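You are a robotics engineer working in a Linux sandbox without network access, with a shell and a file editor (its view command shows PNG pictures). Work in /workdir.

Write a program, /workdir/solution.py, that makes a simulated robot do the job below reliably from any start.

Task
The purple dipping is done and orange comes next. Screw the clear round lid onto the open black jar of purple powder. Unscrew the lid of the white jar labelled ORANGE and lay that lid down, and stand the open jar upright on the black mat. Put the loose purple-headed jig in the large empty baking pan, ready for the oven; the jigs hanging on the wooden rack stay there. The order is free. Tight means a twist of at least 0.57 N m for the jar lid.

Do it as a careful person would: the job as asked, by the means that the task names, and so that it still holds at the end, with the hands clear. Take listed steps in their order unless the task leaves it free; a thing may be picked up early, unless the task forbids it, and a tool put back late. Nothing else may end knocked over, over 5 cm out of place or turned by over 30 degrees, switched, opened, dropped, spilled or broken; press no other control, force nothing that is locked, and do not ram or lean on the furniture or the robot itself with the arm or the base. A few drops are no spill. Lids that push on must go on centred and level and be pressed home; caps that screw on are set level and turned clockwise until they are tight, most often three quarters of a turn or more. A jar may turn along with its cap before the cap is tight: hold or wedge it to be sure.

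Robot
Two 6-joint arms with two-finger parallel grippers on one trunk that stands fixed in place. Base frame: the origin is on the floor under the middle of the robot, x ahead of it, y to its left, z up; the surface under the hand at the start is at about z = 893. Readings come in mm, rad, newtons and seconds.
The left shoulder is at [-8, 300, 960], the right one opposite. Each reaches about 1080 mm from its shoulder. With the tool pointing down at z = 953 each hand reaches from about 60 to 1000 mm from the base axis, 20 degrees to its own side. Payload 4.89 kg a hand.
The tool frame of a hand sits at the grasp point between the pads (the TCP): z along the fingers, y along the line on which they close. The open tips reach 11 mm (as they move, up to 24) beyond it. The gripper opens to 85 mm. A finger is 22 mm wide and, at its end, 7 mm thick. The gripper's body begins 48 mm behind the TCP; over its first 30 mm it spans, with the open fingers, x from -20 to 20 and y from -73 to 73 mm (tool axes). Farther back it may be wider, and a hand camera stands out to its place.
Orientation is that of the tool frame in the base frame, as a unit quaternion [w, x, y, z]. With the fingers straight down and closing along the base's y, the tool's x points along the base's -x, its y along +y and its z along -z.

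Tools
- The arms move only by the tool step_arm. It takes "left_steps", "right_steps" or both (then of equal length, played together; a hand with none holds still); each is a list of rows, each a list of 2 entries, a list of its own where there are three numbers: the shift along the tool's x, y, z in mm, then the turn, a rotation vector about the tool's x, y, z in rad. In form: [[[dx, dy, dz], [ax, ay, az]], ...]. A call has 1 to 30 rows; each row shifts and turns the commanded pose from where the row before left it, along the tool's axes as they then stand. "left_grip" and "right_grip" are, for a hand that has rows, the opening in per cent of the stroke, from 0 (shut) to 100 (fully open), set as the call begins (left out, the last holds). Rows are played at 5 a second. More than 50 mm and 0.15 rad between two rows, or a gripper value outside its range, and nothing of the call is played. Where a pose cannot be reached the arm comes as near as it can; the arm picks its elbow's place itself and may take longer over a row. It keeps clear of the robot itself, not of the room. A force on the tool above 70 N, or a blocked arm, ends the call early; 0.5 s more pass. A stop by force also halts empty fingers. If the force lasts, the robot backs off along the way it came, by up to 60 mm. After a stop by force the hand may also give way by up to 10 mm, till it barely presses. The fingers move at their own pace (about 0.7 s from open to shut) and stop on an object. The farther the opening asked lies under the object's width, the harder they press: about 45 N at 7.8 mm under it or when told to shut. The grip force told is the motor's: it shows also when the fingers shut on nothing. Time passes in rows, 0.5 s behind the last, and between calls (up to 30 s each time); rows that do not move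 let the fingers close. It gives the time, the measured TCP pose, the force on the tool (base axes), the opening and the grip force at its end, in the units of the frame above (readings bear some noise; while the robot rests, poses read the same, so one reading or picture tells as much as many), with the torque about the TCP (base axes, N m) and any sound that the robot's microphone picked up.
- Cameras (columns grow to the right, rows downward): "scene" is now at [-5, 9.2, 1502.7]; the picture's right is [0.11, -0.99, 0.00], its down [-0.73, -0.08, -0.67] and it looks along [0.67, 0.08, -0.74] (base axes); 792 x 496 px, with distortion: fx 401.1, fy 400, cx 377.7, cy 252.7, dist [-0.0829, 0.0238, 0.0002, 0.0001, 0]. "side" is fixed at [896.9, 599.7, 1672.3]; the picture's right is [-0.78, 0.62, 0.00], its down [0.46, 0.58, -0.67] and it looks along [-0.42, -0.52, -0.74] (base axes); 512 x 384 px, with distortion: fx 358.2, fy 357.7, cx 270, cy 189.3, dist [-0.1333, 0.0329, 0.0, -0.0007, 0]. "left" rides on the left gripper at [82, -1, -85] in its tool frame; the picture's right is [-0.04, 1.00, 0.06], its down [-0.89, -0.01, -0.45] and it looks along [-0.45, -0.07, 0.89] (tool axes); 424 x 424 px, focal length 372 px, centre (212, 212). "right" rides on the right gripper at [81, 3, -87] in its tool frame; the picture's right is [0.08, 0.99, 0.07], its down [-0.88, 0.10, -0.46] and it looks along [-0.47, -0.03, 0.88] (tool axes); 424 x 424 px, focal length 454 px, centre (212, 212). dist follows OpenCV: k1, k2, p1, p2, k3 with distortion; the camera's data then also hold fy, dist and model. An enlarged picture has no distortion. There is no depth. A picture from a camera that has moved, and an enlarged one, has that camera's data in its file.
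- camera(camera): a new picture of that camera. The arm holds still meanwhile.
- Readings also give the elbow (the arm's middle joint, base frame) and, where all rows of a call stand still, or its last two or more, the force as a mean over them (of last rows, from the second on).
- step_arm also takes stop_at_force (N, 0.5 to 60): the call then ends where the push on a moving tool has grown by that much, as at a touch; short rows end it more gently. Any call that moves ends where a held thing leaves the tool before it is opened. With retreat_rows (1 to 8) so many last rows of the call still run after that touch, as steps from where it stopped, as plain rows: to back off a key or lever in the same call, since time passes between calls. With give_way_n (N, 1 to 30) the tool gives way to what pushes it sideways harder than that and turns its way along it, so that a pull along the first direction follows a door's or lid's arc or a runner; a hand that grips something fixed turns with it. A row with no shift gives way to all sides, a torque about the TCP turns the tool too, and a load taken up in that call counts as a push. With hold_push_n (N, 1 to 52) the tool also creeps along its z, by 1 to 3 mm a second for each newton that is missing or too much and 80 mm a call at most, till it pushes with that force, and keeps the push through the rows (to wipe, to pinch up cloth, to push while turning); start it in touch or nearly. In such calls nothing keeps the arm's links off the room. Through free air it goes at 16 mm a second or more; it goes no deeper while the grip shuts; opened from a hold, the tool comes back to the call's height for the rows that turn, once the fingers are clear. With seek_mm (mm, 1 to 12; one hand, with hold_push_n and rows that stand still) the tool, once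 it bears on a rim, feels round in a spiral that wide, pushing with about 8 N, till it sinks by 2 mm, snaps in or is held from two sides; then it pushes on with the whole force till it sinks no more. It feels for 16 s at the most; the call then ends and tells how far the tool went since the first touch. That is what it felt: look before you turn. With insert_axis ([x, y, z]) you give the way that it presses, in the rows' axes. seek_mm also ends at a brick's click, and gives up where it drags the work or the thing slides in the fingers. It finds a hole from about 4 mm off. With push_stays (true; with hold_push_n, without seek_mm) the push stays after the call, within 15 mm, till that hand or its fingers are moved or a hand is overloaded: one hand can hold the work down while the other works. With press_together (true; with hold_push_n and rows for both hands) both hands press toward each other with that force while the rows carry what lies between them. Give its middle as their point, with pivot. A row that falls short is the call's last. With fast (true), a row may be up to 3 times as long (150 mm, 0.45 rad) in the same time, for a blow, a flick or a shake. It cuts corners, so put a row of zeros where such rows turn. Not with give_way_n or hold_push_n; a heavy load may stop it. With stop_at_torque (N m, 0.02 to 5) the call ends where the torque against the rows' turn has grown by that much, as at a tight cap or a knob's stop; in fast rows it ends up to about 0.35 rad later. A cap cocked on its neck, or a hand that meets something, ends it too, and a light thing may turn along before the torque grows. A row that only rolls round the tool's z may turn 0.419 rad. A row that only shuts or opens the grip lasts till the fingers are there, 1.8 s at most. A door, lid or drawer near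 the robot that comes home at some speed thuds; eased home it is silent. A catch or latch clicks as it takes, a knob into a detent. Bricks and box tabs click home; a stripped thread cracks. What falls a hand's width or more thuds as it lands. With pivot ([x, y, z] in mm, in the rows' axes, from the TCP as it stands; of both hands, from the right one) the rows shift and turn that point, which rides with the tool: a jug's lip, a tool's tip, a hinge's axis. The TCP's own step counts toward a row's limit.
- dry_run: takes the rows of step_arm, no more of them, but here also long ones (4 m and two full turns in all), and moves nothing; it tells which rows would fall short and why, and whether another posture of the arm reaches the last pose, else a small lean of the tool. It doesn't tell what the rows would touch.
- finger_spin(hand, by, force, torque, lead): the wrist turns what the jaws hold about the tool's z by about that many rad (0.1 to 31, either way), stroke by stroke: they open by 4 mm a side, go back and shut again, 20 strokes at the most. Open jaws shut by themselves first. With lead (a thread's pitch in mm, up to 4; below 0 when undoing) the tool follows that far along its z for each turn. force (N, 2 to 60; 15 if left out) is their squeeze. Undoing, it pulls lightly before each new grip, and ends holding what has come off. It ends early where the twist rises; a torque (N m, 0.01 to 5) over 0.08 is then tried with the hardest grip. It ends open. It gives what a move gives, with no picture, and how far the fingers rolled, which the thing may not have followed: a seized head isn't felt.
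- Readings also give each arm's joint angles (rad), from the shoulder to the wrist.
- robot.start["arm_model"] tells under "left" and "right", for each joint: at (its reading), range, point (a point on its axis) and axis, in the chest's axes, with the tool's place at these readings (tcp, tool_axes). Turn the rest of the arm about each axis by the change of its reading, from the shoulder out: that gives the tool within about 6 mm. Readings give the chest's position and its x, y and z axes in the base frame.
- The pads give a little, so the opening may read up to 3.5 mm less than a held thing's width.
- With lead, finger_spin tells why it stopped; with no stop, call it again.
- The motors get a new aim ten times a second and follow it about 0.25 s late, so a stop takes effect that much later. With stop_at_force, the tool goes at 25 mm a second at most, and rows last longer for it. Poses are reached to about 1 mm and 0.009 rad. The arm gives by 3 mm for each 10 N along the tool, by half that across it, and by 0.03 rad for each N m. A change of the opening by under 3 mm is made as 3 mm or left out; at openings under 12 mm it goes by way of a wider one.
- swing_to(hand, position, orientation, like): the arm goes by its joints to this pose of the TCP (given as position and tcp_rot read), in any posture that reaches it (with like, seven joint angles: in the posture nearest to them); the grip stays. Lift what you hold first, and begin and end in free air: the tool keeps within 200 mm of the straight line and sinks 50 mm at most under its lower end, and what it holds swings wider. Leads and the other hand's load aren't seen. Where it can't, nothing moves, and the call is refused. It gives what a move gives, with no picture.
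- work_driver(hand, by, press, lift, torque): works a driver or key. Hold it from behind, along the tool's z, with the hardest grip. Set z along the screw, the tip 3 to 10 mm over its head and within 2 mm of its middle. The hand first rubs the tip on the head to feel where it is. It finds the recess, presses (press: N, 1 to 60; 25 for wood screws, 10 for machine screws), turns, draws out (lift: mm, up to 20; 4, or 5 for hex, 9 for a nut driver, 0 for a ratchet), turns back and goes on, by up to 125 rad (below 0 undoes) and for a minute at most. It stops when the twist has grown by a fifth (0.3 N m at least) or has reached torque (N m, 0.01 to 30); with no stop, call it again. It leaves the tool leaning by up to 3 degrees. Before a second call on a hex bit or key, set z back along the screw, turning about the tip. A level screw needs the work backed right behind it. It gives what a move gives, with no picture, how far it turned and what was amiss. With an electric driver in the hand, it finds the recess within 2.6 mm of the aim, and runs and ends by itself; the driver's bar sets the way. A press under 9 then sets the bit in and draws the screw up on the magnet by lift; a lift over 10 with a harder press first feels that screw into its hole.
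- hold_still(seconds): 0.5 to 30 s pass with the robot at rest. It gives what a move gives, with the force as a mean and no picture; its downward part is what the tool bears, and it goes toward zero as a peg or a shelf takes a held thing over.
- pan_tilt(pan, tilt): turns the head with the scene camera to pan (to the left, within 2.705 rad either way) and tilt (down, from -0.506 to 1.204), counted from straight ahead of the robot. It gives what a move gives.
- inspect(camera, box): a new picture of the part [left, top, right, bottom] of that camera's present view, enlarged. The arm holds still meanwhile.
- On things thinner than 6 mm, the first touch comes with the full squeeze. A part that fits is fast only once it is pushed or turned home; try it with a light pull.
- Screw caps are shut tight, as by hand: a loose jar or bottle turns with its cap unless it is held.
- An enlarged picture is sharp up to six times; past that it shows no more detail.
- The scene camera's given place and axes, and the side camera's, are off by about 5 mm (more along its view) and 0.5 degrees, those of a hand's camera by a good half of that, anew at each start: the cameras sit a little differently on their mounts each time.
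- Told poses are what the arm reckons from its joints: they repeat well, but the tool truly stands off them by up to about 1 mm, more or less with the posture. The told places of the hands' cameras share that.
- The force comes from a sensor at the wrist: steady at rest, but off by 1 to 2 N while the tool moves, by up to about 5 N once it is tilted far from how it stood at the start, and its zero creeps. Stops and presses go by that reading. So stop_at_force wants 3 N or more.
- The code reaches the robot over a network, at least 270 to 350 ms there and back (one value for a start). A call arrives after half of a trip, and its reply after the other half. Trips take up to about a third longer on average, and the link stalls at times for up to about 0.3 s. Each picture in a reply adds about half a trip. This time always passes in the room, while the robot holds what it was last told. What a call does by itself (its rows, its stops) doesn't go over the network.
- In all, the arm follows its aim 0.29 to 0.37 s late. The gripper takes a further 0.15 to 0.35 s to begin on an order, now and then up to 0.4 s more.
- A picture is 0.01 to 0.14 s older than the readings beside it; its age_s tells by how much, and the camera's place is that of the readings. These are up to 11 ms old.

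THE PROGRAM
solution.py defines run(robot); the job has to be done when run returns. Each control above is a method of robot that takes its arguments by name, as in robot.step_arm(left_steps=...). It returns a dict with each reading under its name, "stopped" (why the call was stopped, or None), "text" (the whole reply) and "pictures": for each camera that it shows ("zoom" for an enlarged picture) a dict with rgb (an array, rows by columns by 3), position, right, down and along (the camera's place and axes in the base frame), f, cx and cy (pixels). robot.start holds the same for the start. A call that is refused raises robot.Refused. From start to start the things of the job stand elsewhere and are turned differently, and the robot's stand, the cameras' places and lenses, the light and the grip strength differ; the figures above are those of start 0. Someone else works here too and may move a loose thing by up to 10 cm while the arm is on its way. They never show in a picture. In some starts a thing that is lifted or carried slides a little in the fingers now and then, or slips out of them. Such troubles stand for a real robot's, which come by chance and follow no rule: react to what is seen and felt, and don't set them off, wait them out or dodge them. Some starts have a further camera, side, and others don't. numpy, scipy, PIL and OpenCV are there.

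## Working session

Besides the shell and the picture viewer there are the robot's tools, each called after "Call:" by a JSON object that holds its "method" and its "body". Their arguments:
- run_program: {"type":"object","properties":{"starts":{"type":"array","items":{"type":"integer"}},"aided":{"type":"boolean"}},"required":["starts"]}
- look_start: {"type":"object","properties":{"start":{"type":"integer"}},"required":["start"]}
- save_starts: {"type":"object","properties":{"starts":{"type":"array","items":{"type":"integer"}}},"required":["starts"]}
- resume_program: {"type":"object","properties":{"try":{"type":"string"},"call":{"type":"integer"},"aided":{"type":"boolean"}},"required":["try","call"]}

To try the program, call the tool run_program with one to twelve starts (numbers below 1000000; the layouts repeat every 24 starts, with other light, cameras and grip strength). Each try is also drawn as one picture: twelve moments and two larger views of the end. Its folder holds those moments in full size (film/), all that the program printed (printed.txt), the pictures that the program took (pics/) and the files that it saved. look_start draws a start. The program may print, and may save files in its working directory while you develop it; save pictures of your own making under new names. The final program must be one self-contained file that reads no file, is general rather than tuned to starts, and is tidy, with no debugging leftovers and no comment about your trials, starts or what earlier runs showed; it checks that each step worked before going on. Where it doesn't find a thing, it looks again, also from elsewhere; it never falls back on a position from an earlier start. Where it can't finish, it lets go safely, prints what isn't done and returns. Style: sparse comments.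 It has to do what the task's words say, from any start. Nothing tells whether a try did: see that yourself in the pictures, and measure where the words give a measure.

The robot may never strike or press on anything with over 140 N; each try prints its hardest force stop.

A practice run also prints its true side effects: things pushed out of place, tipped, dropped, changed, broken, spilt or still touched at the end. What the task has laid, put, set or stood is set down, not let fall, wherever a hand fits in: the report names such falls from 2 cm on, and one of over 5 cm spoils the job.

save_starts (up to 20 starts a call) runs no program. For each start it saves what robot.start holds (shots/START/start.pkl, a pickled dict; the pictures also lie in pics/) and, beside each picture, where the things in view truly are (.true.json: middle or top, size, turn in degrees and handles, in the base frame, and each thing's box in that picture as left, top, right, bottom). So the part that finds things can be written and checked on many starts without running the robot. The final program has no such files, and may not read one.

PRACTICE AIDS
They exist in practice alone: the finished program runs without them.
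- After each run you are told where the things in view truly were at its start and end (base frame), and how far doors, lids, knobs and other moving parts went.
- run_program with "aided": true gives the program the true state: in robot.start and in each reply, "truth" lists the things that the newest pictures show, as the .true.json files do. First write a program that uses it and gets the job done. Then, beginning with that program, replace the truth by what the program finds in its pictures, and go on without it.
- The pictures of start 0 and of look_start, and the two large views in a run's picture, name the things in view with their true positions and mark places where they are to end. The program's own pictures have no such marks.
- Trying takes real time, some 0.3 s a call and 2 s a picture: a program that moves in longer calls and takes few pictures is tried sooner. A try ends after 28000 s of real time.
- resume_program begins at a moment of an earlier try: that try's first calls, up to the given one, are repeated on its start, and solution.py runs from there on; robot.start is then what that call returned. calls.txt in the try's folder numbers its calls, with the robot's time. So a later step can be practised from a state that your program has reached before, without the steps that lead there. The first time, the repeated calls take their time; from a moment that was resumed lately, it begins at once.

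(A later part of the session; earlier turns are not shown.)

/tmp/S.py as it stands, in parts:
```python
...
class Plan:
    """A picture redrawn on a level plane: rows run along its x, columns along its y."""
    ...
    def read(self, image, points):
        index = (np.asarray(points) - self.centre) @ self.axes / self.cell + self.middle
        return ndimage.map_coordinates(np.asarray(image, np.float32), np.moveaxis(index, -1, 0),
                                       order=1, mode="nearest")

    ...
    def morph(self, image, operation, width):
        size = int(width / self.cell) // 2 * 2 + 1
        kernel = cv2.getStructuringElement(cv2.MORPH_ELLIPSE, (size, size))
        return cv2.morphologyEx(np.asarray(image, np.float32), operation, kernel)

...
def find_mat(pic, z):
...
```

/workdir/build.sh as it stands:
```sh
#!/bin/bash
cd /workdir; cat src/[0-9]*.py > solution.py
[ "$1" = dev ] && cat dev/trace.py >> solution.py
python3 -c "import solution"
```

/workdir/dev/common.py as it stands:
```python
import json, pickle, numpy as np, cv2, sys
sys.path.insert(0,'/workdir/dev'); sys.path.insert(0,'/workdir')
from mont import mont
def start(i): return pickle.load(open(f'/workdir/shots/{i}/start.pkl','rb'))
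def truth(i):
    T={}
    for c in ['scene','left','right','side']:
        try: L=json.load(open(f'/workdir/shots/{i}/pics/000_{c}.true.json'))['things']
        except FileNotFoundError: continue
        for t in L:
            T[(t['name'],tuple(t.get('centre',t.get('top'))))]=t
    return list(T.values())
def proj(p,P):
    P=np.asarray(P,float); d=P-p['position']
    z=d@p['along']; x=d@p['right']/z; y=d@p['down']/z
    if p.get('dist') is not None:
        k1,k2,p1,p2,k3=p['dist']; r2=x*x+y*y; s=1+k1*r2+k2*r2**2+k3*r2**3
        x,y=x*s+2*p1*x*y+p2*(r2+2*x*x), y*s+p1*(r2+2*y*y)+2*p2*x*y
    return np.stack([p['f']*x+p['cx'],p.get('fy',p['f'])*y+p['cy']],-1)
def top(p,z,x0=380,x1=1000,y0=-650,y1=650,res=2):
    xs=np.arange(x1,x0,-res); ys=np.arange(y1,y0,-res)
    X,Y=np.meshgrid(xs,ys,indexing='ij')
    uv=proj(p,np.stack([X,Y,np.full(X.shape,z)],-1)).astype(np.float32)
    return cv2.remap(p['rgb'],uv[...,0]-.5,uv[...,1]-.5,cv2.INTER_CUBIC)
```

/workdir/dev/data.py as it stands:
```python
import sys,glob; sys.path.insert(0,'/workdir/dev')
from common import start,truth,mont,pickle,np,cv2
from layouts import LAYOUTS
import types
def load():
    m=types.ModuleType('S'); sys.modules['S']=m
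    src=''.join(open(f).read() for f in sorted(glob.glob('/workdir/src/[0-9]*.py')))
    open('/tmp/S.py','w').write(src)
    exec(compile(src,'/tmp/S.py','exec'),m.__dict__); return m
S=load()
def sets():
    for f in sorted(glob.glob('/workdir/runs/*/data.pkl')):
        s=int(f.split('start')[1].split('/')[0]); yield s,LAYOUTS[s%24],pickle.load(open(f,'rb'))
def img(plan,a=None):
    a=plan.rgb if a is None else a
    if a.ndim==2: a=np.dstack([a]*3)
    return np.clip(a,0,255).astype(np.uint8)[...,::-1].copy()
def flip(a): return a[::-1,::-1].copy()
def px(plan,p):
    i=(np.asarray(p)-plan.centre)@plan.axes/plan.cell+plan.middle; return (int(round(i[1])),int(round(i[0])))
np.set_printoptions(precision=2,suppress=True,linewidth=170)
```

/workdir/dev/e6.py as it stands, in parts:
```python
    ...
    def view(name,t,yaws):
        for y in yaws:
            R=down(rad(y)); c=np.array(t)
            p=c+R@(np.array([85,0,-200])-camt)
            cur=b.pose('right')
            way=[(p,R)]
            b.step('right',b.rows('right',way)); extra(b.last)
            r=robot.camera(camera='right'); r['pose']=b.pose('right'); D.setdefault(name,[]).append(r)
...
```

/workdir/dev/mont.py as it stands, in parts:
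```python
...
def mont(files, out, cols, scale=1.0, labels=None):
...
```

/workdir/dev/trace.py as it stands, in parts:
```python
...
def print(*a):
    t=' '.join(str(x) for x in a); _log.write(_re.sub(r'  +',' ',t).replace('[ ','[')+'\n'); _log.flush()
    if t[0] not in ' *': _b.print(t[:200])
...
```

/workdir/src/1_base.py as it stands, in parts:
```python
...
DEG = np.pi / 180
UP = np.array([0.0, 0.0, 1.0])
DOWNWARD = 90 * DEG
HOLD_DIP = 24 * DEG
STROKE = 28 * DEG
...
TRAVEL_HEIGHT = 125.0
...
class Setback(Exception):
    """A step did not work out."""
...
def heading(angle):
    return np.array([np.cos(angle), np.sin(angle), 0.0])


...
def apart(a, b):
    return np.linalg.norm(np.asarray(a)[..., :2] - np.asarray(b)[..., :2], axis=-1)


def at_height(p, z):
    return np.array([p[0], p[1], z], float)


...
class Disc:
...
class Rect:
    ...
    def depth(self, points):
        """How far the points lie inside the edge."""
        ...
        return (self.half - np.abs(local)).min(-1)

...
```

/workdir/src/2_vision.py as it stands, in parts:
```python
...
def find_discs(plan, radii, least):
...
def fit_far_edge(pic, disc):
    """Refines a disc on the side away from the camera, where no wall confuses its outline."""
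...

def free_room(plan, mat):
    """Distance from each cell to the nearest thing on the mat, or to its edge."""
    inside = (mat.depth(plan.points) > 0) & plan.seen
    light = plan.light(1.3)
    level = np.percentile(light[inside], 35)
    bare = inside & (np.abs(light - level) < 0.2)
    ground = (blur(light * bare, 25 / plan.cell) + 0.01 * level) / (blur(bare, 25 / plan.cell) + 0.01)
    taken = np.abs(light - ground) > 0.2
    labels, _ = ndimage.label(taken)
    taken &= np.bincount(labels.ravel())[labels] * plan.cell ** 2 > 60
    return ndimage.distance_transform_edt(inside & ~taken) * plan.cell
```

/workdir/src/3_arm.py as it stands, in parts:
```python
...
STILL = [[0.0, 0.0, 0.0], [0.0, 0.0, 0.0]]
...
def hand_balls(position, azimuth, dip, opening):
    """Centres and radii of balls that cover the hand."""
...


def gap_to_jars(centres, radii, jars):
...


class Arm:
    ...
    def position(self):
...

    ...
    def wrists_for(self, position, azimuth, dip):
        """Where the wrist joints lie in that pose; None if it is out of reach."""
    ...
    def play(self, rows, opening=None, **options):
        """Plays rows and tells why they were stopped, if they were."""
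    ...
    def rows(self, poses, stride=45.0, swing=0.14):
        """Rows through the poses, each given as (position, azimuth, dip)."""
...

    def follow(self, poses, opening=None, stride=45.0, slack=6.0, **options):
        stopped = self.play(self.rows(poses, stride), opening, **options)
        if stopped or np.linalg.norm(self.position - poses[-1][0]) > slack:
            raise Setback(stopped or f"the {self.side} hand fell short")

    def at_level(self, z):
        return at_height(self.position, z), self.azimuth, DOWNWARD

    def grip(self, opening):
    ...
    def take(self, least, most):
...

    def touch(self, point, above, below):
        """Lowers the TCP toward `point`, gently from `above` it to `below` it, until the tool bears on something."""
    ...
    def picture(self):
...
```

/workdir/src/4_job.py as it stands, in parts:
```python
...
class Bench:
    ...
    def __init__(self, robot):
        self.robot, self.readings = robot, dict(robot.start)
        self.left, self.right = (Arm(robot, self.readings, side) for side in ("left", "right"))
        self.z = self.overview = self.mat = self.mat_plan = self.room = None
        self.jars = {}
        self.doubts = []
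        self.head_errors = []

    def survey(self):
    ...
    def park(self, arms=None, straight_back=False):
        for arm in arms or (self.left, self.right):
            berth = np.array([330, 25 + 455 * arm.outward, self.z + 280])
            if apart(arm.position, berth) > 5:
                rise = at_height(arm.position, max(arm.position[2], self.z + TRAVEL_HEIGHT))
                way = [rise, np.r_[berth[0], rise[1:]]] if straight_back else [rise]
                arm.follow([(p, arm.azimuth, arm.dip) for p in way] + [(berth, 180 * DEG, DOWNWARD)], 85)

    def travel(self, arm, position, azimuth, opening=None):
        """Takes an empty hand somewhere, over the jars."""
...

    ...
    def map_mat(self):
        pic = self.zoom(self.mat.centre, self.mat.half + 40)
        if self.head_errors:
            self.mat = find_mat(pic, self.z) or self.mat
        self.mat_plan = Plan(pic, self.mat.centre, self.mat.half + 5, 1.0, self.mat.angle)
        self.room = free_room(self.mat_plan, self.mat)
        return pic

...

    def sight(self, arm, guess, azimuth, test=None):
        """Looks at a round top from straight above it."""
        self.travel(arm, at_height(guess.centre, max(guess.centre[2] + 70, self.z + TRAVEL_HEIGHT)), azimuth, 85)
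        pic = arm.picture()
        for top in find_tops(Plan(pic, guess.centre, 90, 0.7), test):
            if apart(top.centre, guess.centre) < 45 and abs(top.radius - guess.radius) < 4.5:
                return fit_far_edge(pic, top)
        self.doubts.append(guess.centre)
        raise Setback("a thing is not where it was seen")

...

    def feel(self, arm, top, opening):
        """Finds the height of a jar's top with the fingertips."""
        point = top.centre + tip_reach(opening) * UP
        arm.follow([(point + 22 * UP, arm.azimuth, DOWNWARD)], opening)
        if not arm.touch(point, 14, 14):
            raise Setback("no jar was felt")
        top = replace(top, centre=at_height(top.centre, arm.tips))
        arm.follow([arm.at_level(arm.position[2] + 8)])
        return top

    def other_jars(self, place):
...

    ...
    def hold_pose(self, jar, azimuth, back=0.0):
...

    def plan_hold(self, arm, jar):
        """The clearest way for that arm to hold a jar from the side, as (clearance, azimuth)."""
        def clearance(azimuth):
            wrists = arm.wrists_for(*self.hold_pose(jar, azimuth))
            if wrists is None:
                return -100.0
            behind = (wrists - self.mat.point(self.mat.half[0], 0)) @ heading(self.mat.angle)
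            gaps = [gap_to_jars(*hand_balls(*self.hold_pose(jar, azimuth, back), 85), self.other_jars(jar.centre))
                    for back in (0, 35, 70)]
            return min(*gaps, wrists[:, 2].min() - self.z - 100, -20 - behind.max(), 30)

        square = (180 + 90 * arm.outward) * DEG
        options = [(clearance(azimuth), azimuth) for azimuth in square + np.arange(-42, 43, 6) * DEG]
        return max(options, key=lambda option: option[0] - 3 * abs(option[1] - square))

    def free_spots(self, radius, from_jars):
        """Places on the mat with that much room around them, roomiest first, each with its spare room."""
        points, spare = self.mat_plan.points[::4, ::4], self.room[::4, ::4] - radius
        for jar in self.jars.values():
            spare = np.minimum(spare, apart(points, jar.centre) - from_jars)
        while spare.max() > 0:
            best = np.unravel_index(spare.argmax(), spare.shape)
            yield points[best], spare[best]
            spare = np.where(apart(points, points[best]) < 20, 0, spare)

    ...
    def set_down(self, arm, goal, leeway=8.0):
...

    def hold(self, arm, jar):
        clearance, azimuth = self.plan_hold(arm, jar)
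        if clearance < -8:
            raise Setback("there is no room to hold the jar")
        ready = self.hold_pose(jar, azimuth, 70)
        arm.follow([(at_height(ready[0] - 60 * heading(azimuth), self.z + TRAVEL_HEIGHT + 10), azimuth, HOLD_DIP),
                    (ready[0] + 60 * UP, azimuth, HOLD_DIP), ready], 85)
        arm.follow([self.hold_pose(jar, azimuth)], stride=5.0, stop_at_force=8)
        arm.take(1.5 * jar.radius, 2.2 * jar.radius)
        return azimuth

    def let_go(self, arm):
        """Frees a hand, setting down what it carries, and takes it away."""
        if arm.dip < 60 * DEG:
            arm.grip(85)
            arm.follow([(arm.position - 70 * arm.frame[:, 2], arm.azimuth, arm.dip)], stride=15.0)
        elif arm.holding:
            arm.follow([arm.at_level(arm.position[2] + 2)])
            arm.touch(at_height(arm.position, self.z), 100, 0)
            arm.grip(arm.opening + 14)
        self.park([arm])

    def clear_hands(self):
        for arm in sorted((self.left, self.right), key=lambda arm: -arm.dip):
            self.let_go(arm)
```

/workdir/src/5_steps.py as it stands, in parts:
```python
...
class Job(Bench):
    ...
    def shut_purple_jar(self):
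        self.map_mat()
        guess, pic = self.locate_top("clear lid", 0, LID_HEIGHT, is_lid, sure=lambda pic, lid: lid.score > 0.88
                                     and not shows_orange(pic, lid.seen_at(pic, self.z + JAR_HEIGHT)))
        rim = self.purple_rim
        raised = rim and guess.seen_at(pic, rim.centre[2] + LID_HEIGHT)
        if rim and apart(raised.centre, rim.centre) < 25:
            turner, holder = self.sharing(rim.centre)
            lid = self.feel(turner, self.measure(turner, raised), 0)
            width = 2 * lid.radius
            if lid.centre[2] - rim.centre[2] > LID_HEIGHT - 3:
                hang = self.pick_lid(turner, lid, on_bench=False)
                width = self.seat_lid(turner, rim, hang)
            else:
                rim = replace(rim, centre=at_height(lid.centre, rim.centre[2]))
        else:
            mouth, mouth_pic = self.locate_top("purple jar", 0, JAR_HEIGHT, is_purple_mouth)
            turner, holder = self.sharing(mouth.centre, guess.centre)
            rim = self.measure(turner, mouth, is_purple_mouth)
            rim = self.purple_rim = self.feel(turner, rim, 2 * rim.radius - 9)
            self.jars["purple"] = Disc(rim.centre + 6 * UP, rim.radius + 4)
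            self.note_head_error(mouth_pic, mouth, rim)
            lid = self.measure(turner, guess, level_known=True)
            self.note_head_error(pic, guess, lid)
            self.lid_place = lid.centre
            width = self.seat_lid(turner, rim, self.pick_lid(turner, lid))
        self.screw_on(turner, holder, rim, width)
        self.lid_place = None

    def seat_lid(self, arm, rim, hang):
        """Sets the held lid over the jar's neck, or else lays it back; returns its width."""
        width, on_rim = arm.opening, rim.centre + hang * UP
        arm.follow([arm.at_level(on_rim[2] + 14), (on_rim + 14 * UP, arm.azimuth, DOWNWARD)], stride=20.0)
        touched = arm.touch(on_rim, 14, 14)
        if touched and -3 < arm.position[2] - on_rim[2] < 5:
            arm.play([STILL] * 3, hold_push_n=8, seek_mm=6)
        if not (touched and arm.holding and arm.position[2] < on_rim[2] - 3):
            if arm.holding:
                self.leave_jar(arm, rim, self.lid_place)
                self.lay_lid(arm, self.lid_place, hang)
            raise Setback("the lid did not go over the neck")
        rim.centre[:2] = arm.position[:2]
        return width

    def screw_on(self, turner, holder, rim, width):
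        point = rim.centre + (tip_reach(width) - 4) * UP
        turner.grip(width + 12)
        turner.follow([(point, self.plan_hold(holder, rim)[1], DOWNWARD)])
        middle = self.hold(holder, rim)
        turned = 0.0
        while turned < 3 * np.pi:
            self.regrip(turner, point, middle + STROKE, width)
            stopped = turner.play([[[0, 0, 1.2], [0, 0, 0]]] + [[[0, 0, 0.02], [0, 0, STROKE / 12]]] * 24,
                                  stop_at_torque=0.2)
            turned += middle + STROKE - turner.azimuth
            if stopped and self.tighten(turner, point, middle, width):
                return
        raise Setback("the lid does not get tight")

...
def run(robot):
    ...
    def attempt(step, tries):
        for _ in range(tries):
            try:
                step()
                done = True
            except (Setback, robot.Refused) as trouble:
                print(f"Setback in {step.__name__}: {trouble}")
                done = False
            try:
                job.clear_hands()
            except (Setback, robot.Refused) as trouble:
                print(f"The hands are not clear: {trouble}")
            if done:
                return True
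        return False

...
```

View /workdir/view/a.png

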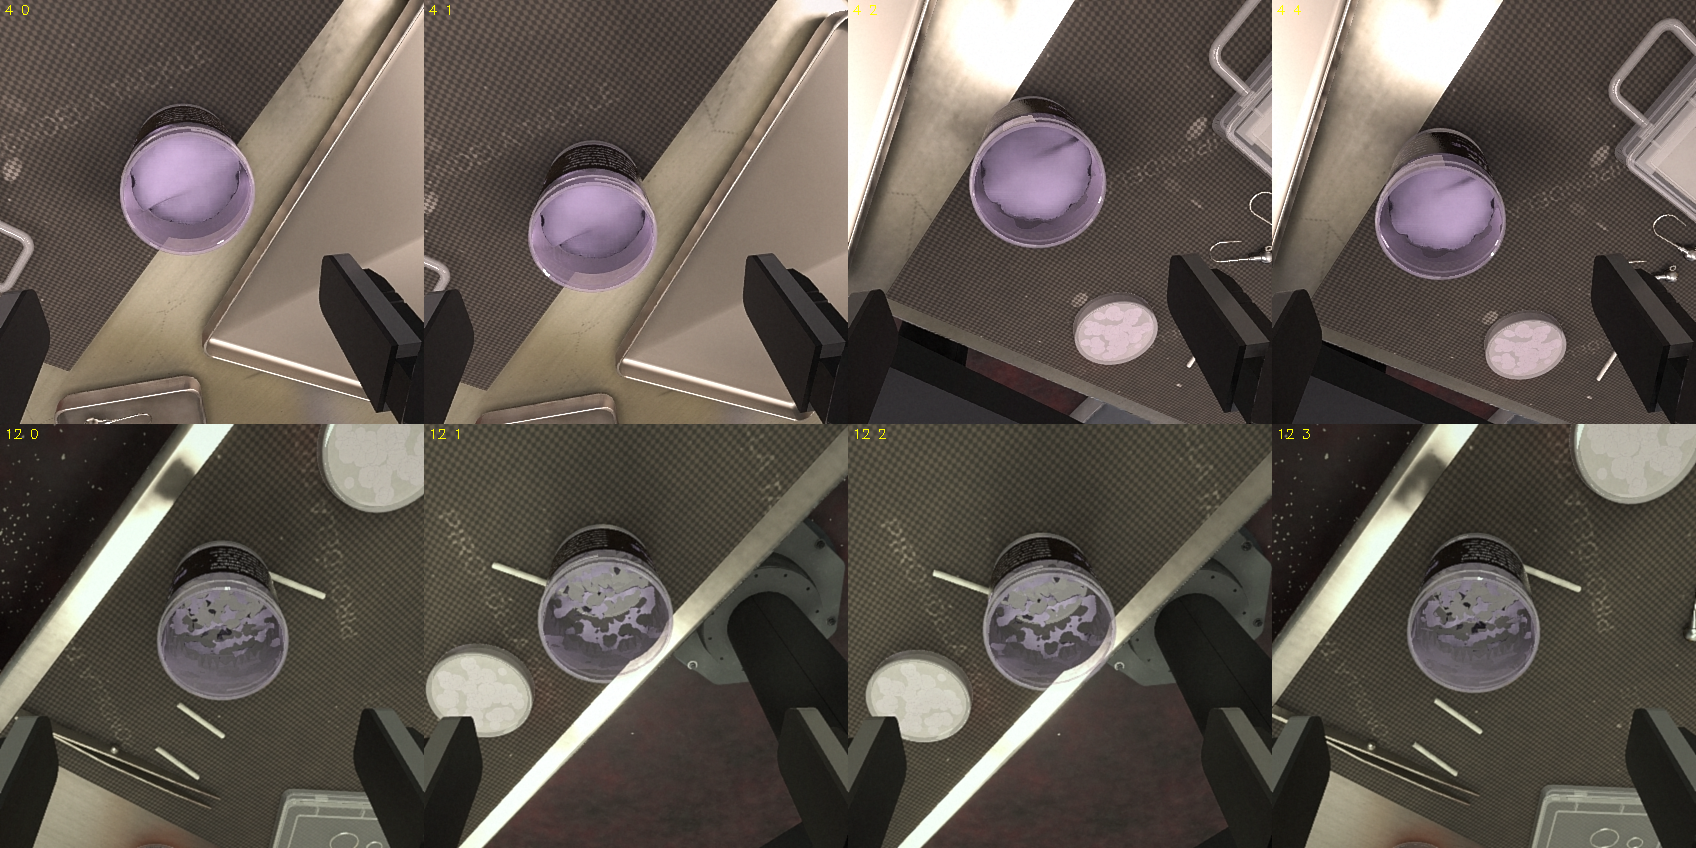

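```bash
cd /workdir && python3 - <<'E'
import re
p='src/2_vision.py'; s=open(p).read()
s=s.replace('''def free_room(plan, mat):
    """Distance from each cell to the nearest thing on the mat, or to its edge."""''','''def free_room(plan, mat):
    """Distance from each cell to the nearest thing on the mat or its edge, and to the nearest bulky thing."""''')
s=s.replace('''    return ndimage.distance_transform_edt(inside & ~taken) * plan.cell
''','''    bulky = plan.morph(ndimage.binary_fill_holes(inside & taken), cv2.MORPH_OPEN, 78) > 0
    bulky[0, 0] = True
    return [ndimage.distance_transform_edt(free) * plan.cell for free in (inside & ~taken, ~bulky)]
''')
open(p,'w').write(s)
E
cat > /tmp/t6.py <<'E'
import sys,glob; sys.path.insert(0,'/workdir/dev')
from data import *
ims=[];lab=[]
for s,L,D in sets():
    if s==96: print(D.keys())
    z=L['mat'][2]
    pic=D['zooms'][0]['pictures']['zoom'] if 'zooms' in D else None
    break
E
python3 /tmp/t6.py; cat dev/e6.py
```

```text
def overhead(robot,pic,c,z,hx,hy):
    P=np.array([[c[0]+a*hx,c[1]+d*hy,z+e] for a in(-1,1) for d in(-1,1) for e in (0,80)])
    uv=proj(pic,P); H,W=pic['rgb'].shape[:2]
    lo=np.clip(uv.min(0),0,[W,H]); hi=np.clip(uv.max(0),0,[W,H])
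    return robot.inspect(camera='scene',box=[int(lo[0]),int(lo[1]),int(hi[0]),int(hi[1])])
def run(robot):
    b=Bot(robot); D={'start':robot.start}
    T=robot.start['truth']; mat=[t for t in T if t['name']=='black bench mat'][0]; z0=mat['top'][2]
    pr,Rr=b.pose('right'); camt=Rr.T@(robot.start['pictures']['right']['position']-pr)
    b.go('right',[330,-430,max(pr[2],z0+280)],down(0)); b.go('left',[330,480,max(b.pose('left')[0][2],z0+280)],down(0))
    b.last=robot.pan_tilt(pan=0.03,tilt=float(np.arctan2(1500-z0,620)))
    D['scene']=r=robot.camera(camera='scene'); pic=r['pictures']['scene']; T=r['truth']
    m=np.array(mat['top'])
    D['mat']=overhead(robot,pic,m,z0,200,260); D['rightside']=overhead(robot,pic,m+[10,-280,0],z0,190,190); D['pan']=overhead(robot,pic,m+[-60,420,0],z0,240,300)
    L=min(LAYOUTS.values(),key=lambda l:np.linalg.norm(m-l['mat'])); white,lid,black,jig=[L[k] for k in ('white','lid','black','jig')]
    def view(name,t,yaws):
        for y in yaws:
            R=down(rad(y)); c=np.array(t)
            p=c+R@(np.array([85,0,-200])-camt)
            cur=b.pose('right')
            way=[(p,R)]
            b.step('right',b.rows('right',way)); extra(b.last)
            r=robot.camera(camera='right'); r['pose']=b.pose('right'); D.setdefault(name,[]).append(r)
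    view('lid',lid,(-45,130)); view('black',black,(130,-45)); view('white',white,(-45,130)); view('jig',jig,(20,-50))
    pickle.dump(D,open('data.pkl','wb'))
```

```bash
cd /workdir && cat > /tmp/t6.py <<'E'
import sys,glob; sys.path.insert(0,'/workdir/dev')
from data import *
ims=[];lab=[]
for s,L,D in sets():
    z=L['mat'][2]
    pic=D['mat']['pictures']['zoom']
    mat=S.find_mat(pic,z); plan=S.Plan(pic,mat.centre,mat.half+5,1.0,mat.angle)
    room,bulk=S.free_room(plan,mat)
    im=img(plan); im[bulk==0]=im[bulk==0]//2+np.array([0,0,120],np.uint8); im[room>36]=im[room>36]//2+np.array([0,90,0],np.uint8)
    ims.append(flip(im)); lab.append(str(s))
mont(ims,'view/a.png',4,1,lab)
E
python3 /tmp/t6.py
```

```text
(no output)
```

View /workdir/view/a.png

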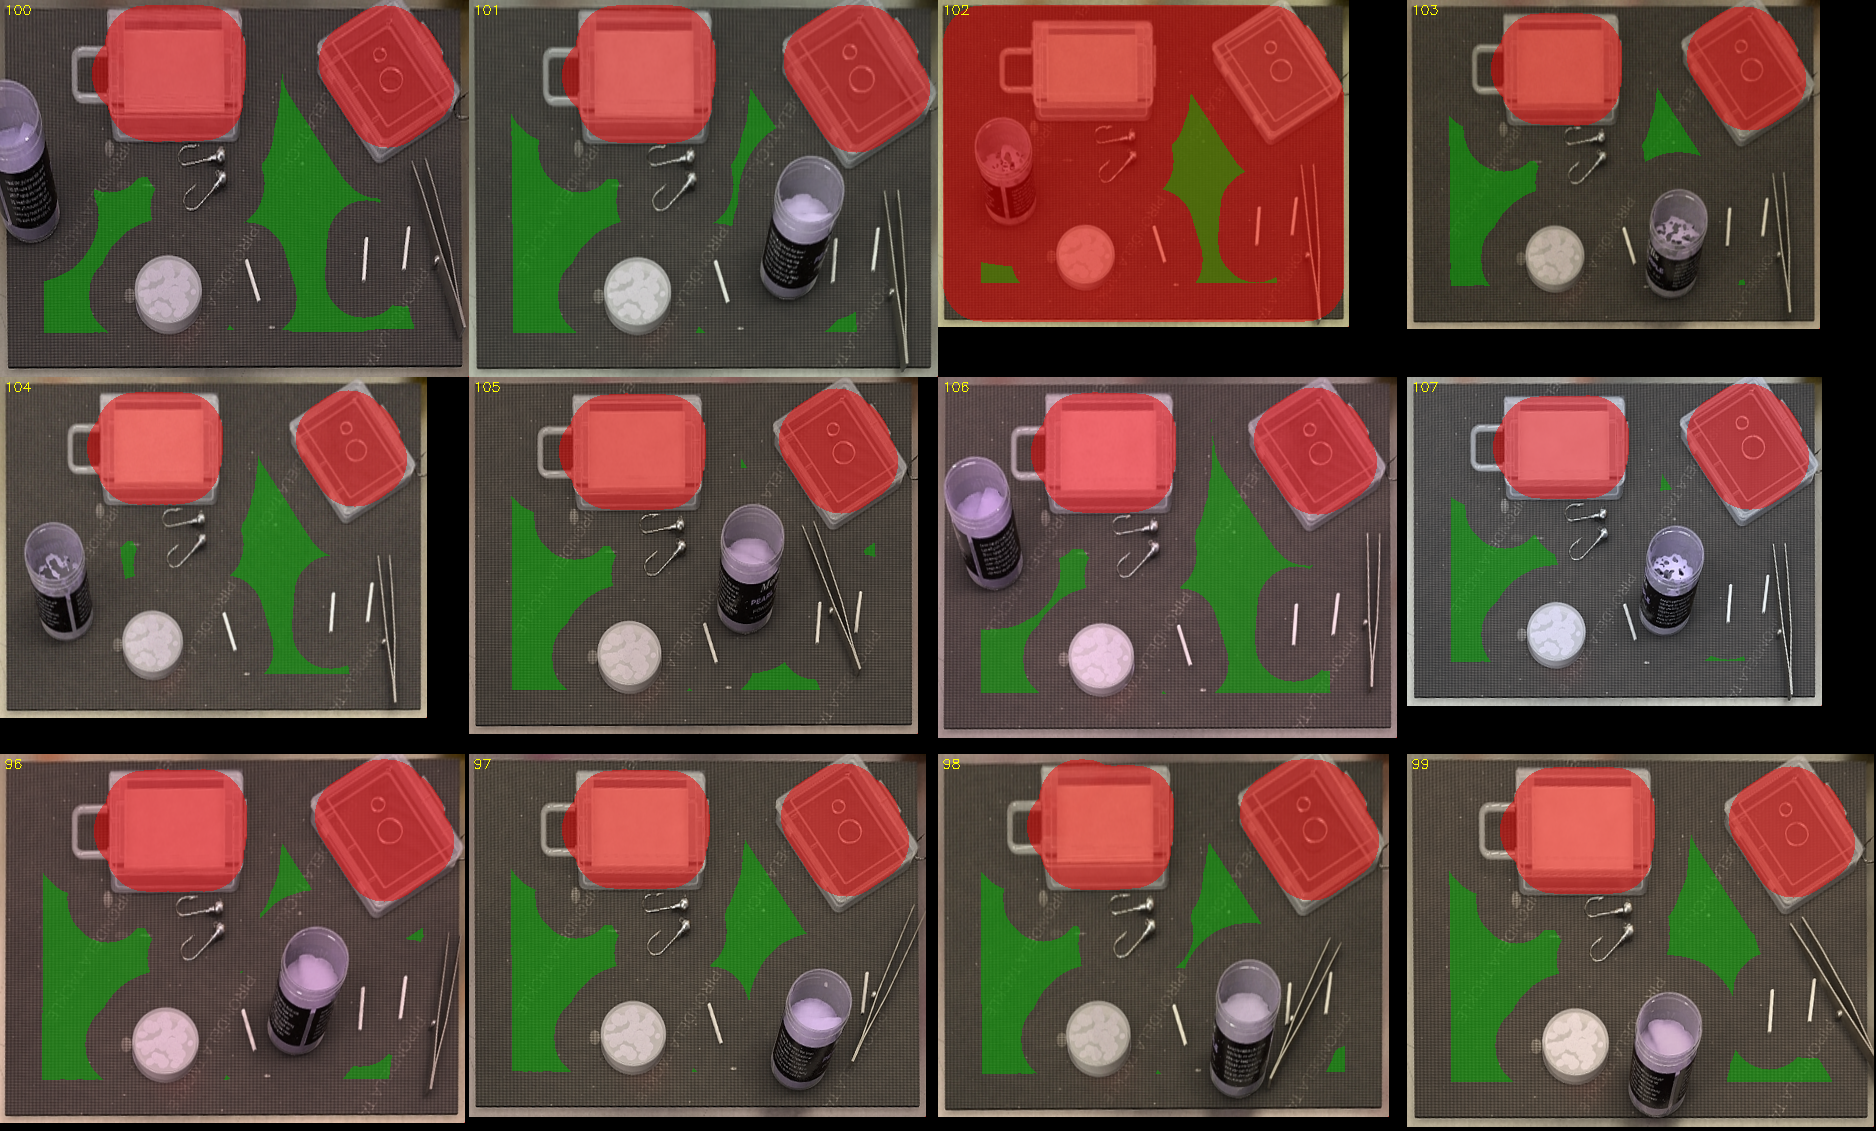

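```bash
cd /workdir && cat > /tmp/ed.py <<'E'
def sub(p,a,b,n=1):
    p='/workdir/src/'+p; s=open(p).read()
    assert s.count(a)>=1,(p,a); assert n==0 or s.count(a)==n,(p,a,s.count(a))
    open(p,'w').write(s.replace(a,b))
def between(p,a,z,b):
    p='/workdir/src/'+p; s=open(p).read(); i=s.index(a); j=s.index(z,i+1) if z else len(s)
    open(p,'w').write(s[:i]+b+s[j:])
E
cp /tmp/ed.py dev/ed.py; cat > /tmp/e.py <<'E'
import sys; sys.path.insert(0,'/workdir/dev')
from ed import *
sub('1_base.py','HOLD_DIP = 24','HOLD_DIP = 25')
between('2_vision.py','    bulky = plan.morph','\n\n','''    solid = ndimage.binary_fill_holes(taken & (mat.depth(plan.points) > 10))
    bulky = taken & (plan.morph(plan.morph(solid, cv2.MORPH_OPEN, 78), cv2.MORPH_DILATE, 36) > 0)
    bulky[-1] = True
    return [ndimage.distance_transform_edt(free) * plan.cell for free in (inside & ~taken, ~bulky)]''')
between('3_arm.py','    def follow(','    def at_level','''    def follow(self, poses, opening=None, stride=45.0, slack=6.0, **options):
        stopped = self.play(self.rows(poses, stride), opening, **options)
        if not stopped and np.linalg.norm(self.position - poses[-1][0]) > 2.5:
            stopped = self.play([STILL] * 2)
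        if stopped or np.linalg.norm(self.position - poses[-1][0]) > slack:
            raise Setback(stopped or f"the {self.side} hand fell short")

''')
sub('4_job.py','self.mat_plan = self.room = None','self.mat_plan = self.room = self.bulk_room = None')
sub('4_job.py','        self.doubts = []\n','        self.doubts = []\n        self.blocked_holds = []\n')
sub('4_job.py','self.room = free_room(','self.room, self.bulk_room = free_room(')
sub('4_job.py','''                arm.follow([(p, arm.azimuth, arm.dip) for p in way] + [(berth, 180 * DEG, DOWNWARD)], 85)''',
'''                poses = [(p, arm.azimuth, arm.dip) for p in way] + [(berth, 180 * DEG, DOWNWARD)]
                arm.follow(poses, 85, slack=30.0)''')
sub('4_job.py','if apart(arm.position, berth) > 5:','if apart(arm.position, berth) > 30:')
between('4_job.py','    def sight(','    def feel(','''    def sight(self, arm, guess, azimuth):
        """Looks at a round top from straight above it."""
        self.travel(arm, at_height(guess.centre, max(guess.centre[2] + 70, self.z + TRAVEL_HEIGHT)), azimuth, 85)
        pic = arm.picture()
        for top in find_discs(Plan(pic, guess.centre, 90, 0.7), guess.radius + np.arange(-3.2, 4.5, 0.8), 0.7):
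            if apart(top.centre, guess.centre) < 45:
                return fit_far_edge(pic, top)
        self.doubts.append(guess.centre)
        raise Setback("a thing is not where it was seen")

    def measure(self, arm, guess, level_known=False):
        """Looks from several sides: the errors of the camera and of the level turn with the hand, and cancel."""
        azimuths = (180 + arm.outward * np.array([45, -135, -45, 135])) * DEG
        for _ in range(3):
            views = []
            for azimuth in azimuths:
                views.append((self.sight(arm, guess, azimuth), arm.frame))
                views.sort(key=lambda view: -view[0].score)
                if len(views) > 1 and views[1][0].score > 0.85:
                    break
            (a, frame_a), (b, frame_b) = views[:2]
            error = np.r_[np.linalg.solve((frame_a - frame_b)[:2, :2], (a.centre - b.centre)[:2]), 0]
            top = Disc(at_height(a.centre - frame_a @ error, guess.centre[2]), (a.radius + b.radius) / 2)
            if apart(top.centre, guess.centre) < 9 and np.linalg.norm(error) < 11:
                if level_known:
                    arm.camera_error += error
                return top
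            guess = top
        raise Setback("two views of a thing do not agree")

''')
between('4_job.py','    def plan_hold(','    def free_spots(','''    def plan_hold(self, arm, jar):
        """The clearest way for that arm to hold a jar from the side, as (clearance, azimuth)."""
        def clearance(azimuth):
            wrists = arm.wrists_for(*self.hold_pose(jar, azimuth))
            if wrists is None or any(apart(place, jar.centre) < 30 and abs(angle - azimuth) < 15 * DEG
                                     for place, angle in self.blocked_holds):
                return -100.0
            behind = (wrists - self.mat.point(self.mat.half[0], 0)) @ heading(self.mat.angle)
            gaps = [wrists[:, 2].min() - self.z - 100, -20 - behind.max(), 30]
            for back in (0, 35, 70):
                centres, radii = hand_balls(*self.hold_pose(jar, azimuth, back), 85)
                over_bulk = np.maximum(self.mat_plan.read(self.bulk_room, centres), centres[:, 2] - self.z - 32)
                gaps += [gap_to_jars(centres, radii, self.other_jars(jar.centre)), (over_bulk - radii).min()]
            return min(gaps)

        square = (180 + 90 * arm.outward) * DEG
        options = [(clearance(azimuth), azimuth) for azimuth in square + np.arange(-48, 49, 6) * DEG]
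        return max(options, key=lambda option: option[0] - 3 * abs(option[1] - square))

''')
between('4_job.py','    def hold(self','    def let_go(','''    def hold(self, arm, jar):
        clearance, azimuth = self.plan_hold(arm, jar)
        if clearance < -8:
            raise Setback("there is no room to hold the jar")
        ready = self.hold_pose(jar, azimuth, 70)
        self.blocked_holds.append((jar.centre, azimuth))
        arm.follow([(at_height(ready[0] - 60 * heading(azimuth), self.z + TRAVEL_HEIGHT + 10), azimuth, HOLD_DIP),
                    (ready[0] + 60 * UP, azimuth, HOLD_DIP), ready], 85)
        arm.follow([self.hold_pose(jar, azimuth)], stride=5.0, stop_at_force=8)
        self.blocked_holds.pop()
        arm.take(1.5 * jar.radius, 2.2 * jar.radius)
        return azimuth

''')
between('4_job.py','    def clear_hands(',None,'''    def clear_hands(self):
        for arm in sorted((self.left, self.right), key=lambda arm: -arm.dip):
            for _ in range(3):
                try:
                    self.let_go(arm)
                    break
                except (Setback, self.robot.Refused) as trouble:
                    print(f"The {arm.side} hand is not clear yet: {trouble}")


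''')
sub('5_steps.py','self.measure(turner, mouth, is_purple_mouth)','self.measure(turner, mouth)')
between('5_steps.py','    def seat_lid(','    def screw_on(','''    def seat_lid(self, arm, rim, hang):
        """Taps the held lid about until it sinks over the jar's neck, or else lays it back; returns its width."""
        width, on_rim = arm.opening, rim.centre + hang * UP
        arm.follow([arm.at_level(on_rim[2] + 14), (on_rim + 14 * UP, arm.azimuth, DOWNWARD)], stride=20.0)
        # The fingers give along their closing line, so the taps lie closer across it.
        taps = sorted(((x, y, 0) for x in range(-3, 4) for y in (0, -3, 3)), key=lambda tap: np.abs(tap).sum())
        for tap in taps:
            point = at_height(on_rim + arm.frame @ tap, on_rim[2])
            if any(tap):
                z = arm.position[2] + 4
                arm.follow([arm.at_level(z), (at_height(point, z), arm.azimuth, DOWNWARD)], stride=2.0)
            if not arm.touch(point, 14, 14) or not arm.holding or arm.position[2] > on_rim[2] + 6:
                break
            if arm.position[2] < on_rim[2] - 3:
                rim.centre[:2] = arm.position[:2]
                return width
        if arm.holding:
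            z = on_rim[2] + 20
            arm.follow([arm.at_level(z), (at_height(self.lid_place, z), arm.azimuth, DOWNWARD)], stride=20.0)
            self.set_down(arm, at_height(self.lid_place, self.z + hang))
        raise Setback("the lid did not go over the neck")

''')
between('5_steps.py','            try:\n                job.clear_hands()','            if done:','            job.clear_hands()\n')
E
python3 /tmp/e.py && ./build.sh dev && rm -f trace.txt && python3 /tmp/t6.py; grep -n "screw_on\|tighten" runs/011_start0/trace.txt | grep -v regrip | cut -c1-150 | head -30
```

```text
46: 131.7 r grip<screw_on<shut_purple_jar [518. -170.3 977.9] az 180 gap 78.0/0 F [0.3 0.4 0.7] Tz 0.00 
47: 134.6 r screw_on<shut_purple_jar [516. -169. 975.8] az 246 gap 78.0/0 F [0.1 0.6 0.5] Tz 0.00 
49: 139.2 l hold<screw_on<shut_purple_jar [547.5 -104.9 955.2] az 246 gap 85.2/0 F [2.2 -3.7 3.3] Tz -0.48 
50: 142.9 l hold<screw_on<shut_purple_jar [521.4 -163.1 927.3] az 246 gap 85.2/0 F [1.7 -3.1 3.1] Tz -0.39 
55: 156.6 r screw_on<shut_purple_jar [518.2 -170.3 977.7] az 218 gap 65.3/44 F [3.3 0.1 2.6] Tz 0.01 
59: 168.9 r screw_on<shut_purple_jar [518.3 -170.2 977.9] az 218 gap 64.7/44 F [0.5 -0.4 2. ] Tz 0.01 
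63: 181.2 r screw_on<shut_purple_jar [518. -170.4 978.4] az 218 gap 64.7/44 F [3. 1.6 2.8] Tz 0.02 
67: 194.1 r screw_on<shut_purple_jar [518.1 -170.4 977.4] az 218 gap 65.3/45 F [3.6 0.3 2.8] Tz 0.03 
71: 204.2 r screw_on<shut_purple_jar [517.5 -170. 977.2] az 258 gap 65.7/44 F [0.2 0.6 1.2] Tz 0.05 STOP
76: 210.7 r tighten<screw_on<shut_purple_jar [517.7 -169.9 978.9] az 259 gap 65.7/45 F [-1. 0.9 -0.6] Tz 0.17 
77: 212.2 r tighten<screw_on<shut_purple_jar [517.4 -169.9 978.9] az 259 gap 65.7/44 F [-1.2 -0.1 -0.2] Tz 0.52 
78: 213.8 r tighten<screw_on<shut_purple_jar [517.3 -169.9 978.7] az 258 gap 65.7/44 F [-4.2 0.4 0.2] Tz 0.92 
79: 215.8 r grip<tighten<screw_on [517.2 -169.9 978.7] az 258 gap 78.4/0 F [-0.7 1.3 -0.6] Tz 0.00 
```

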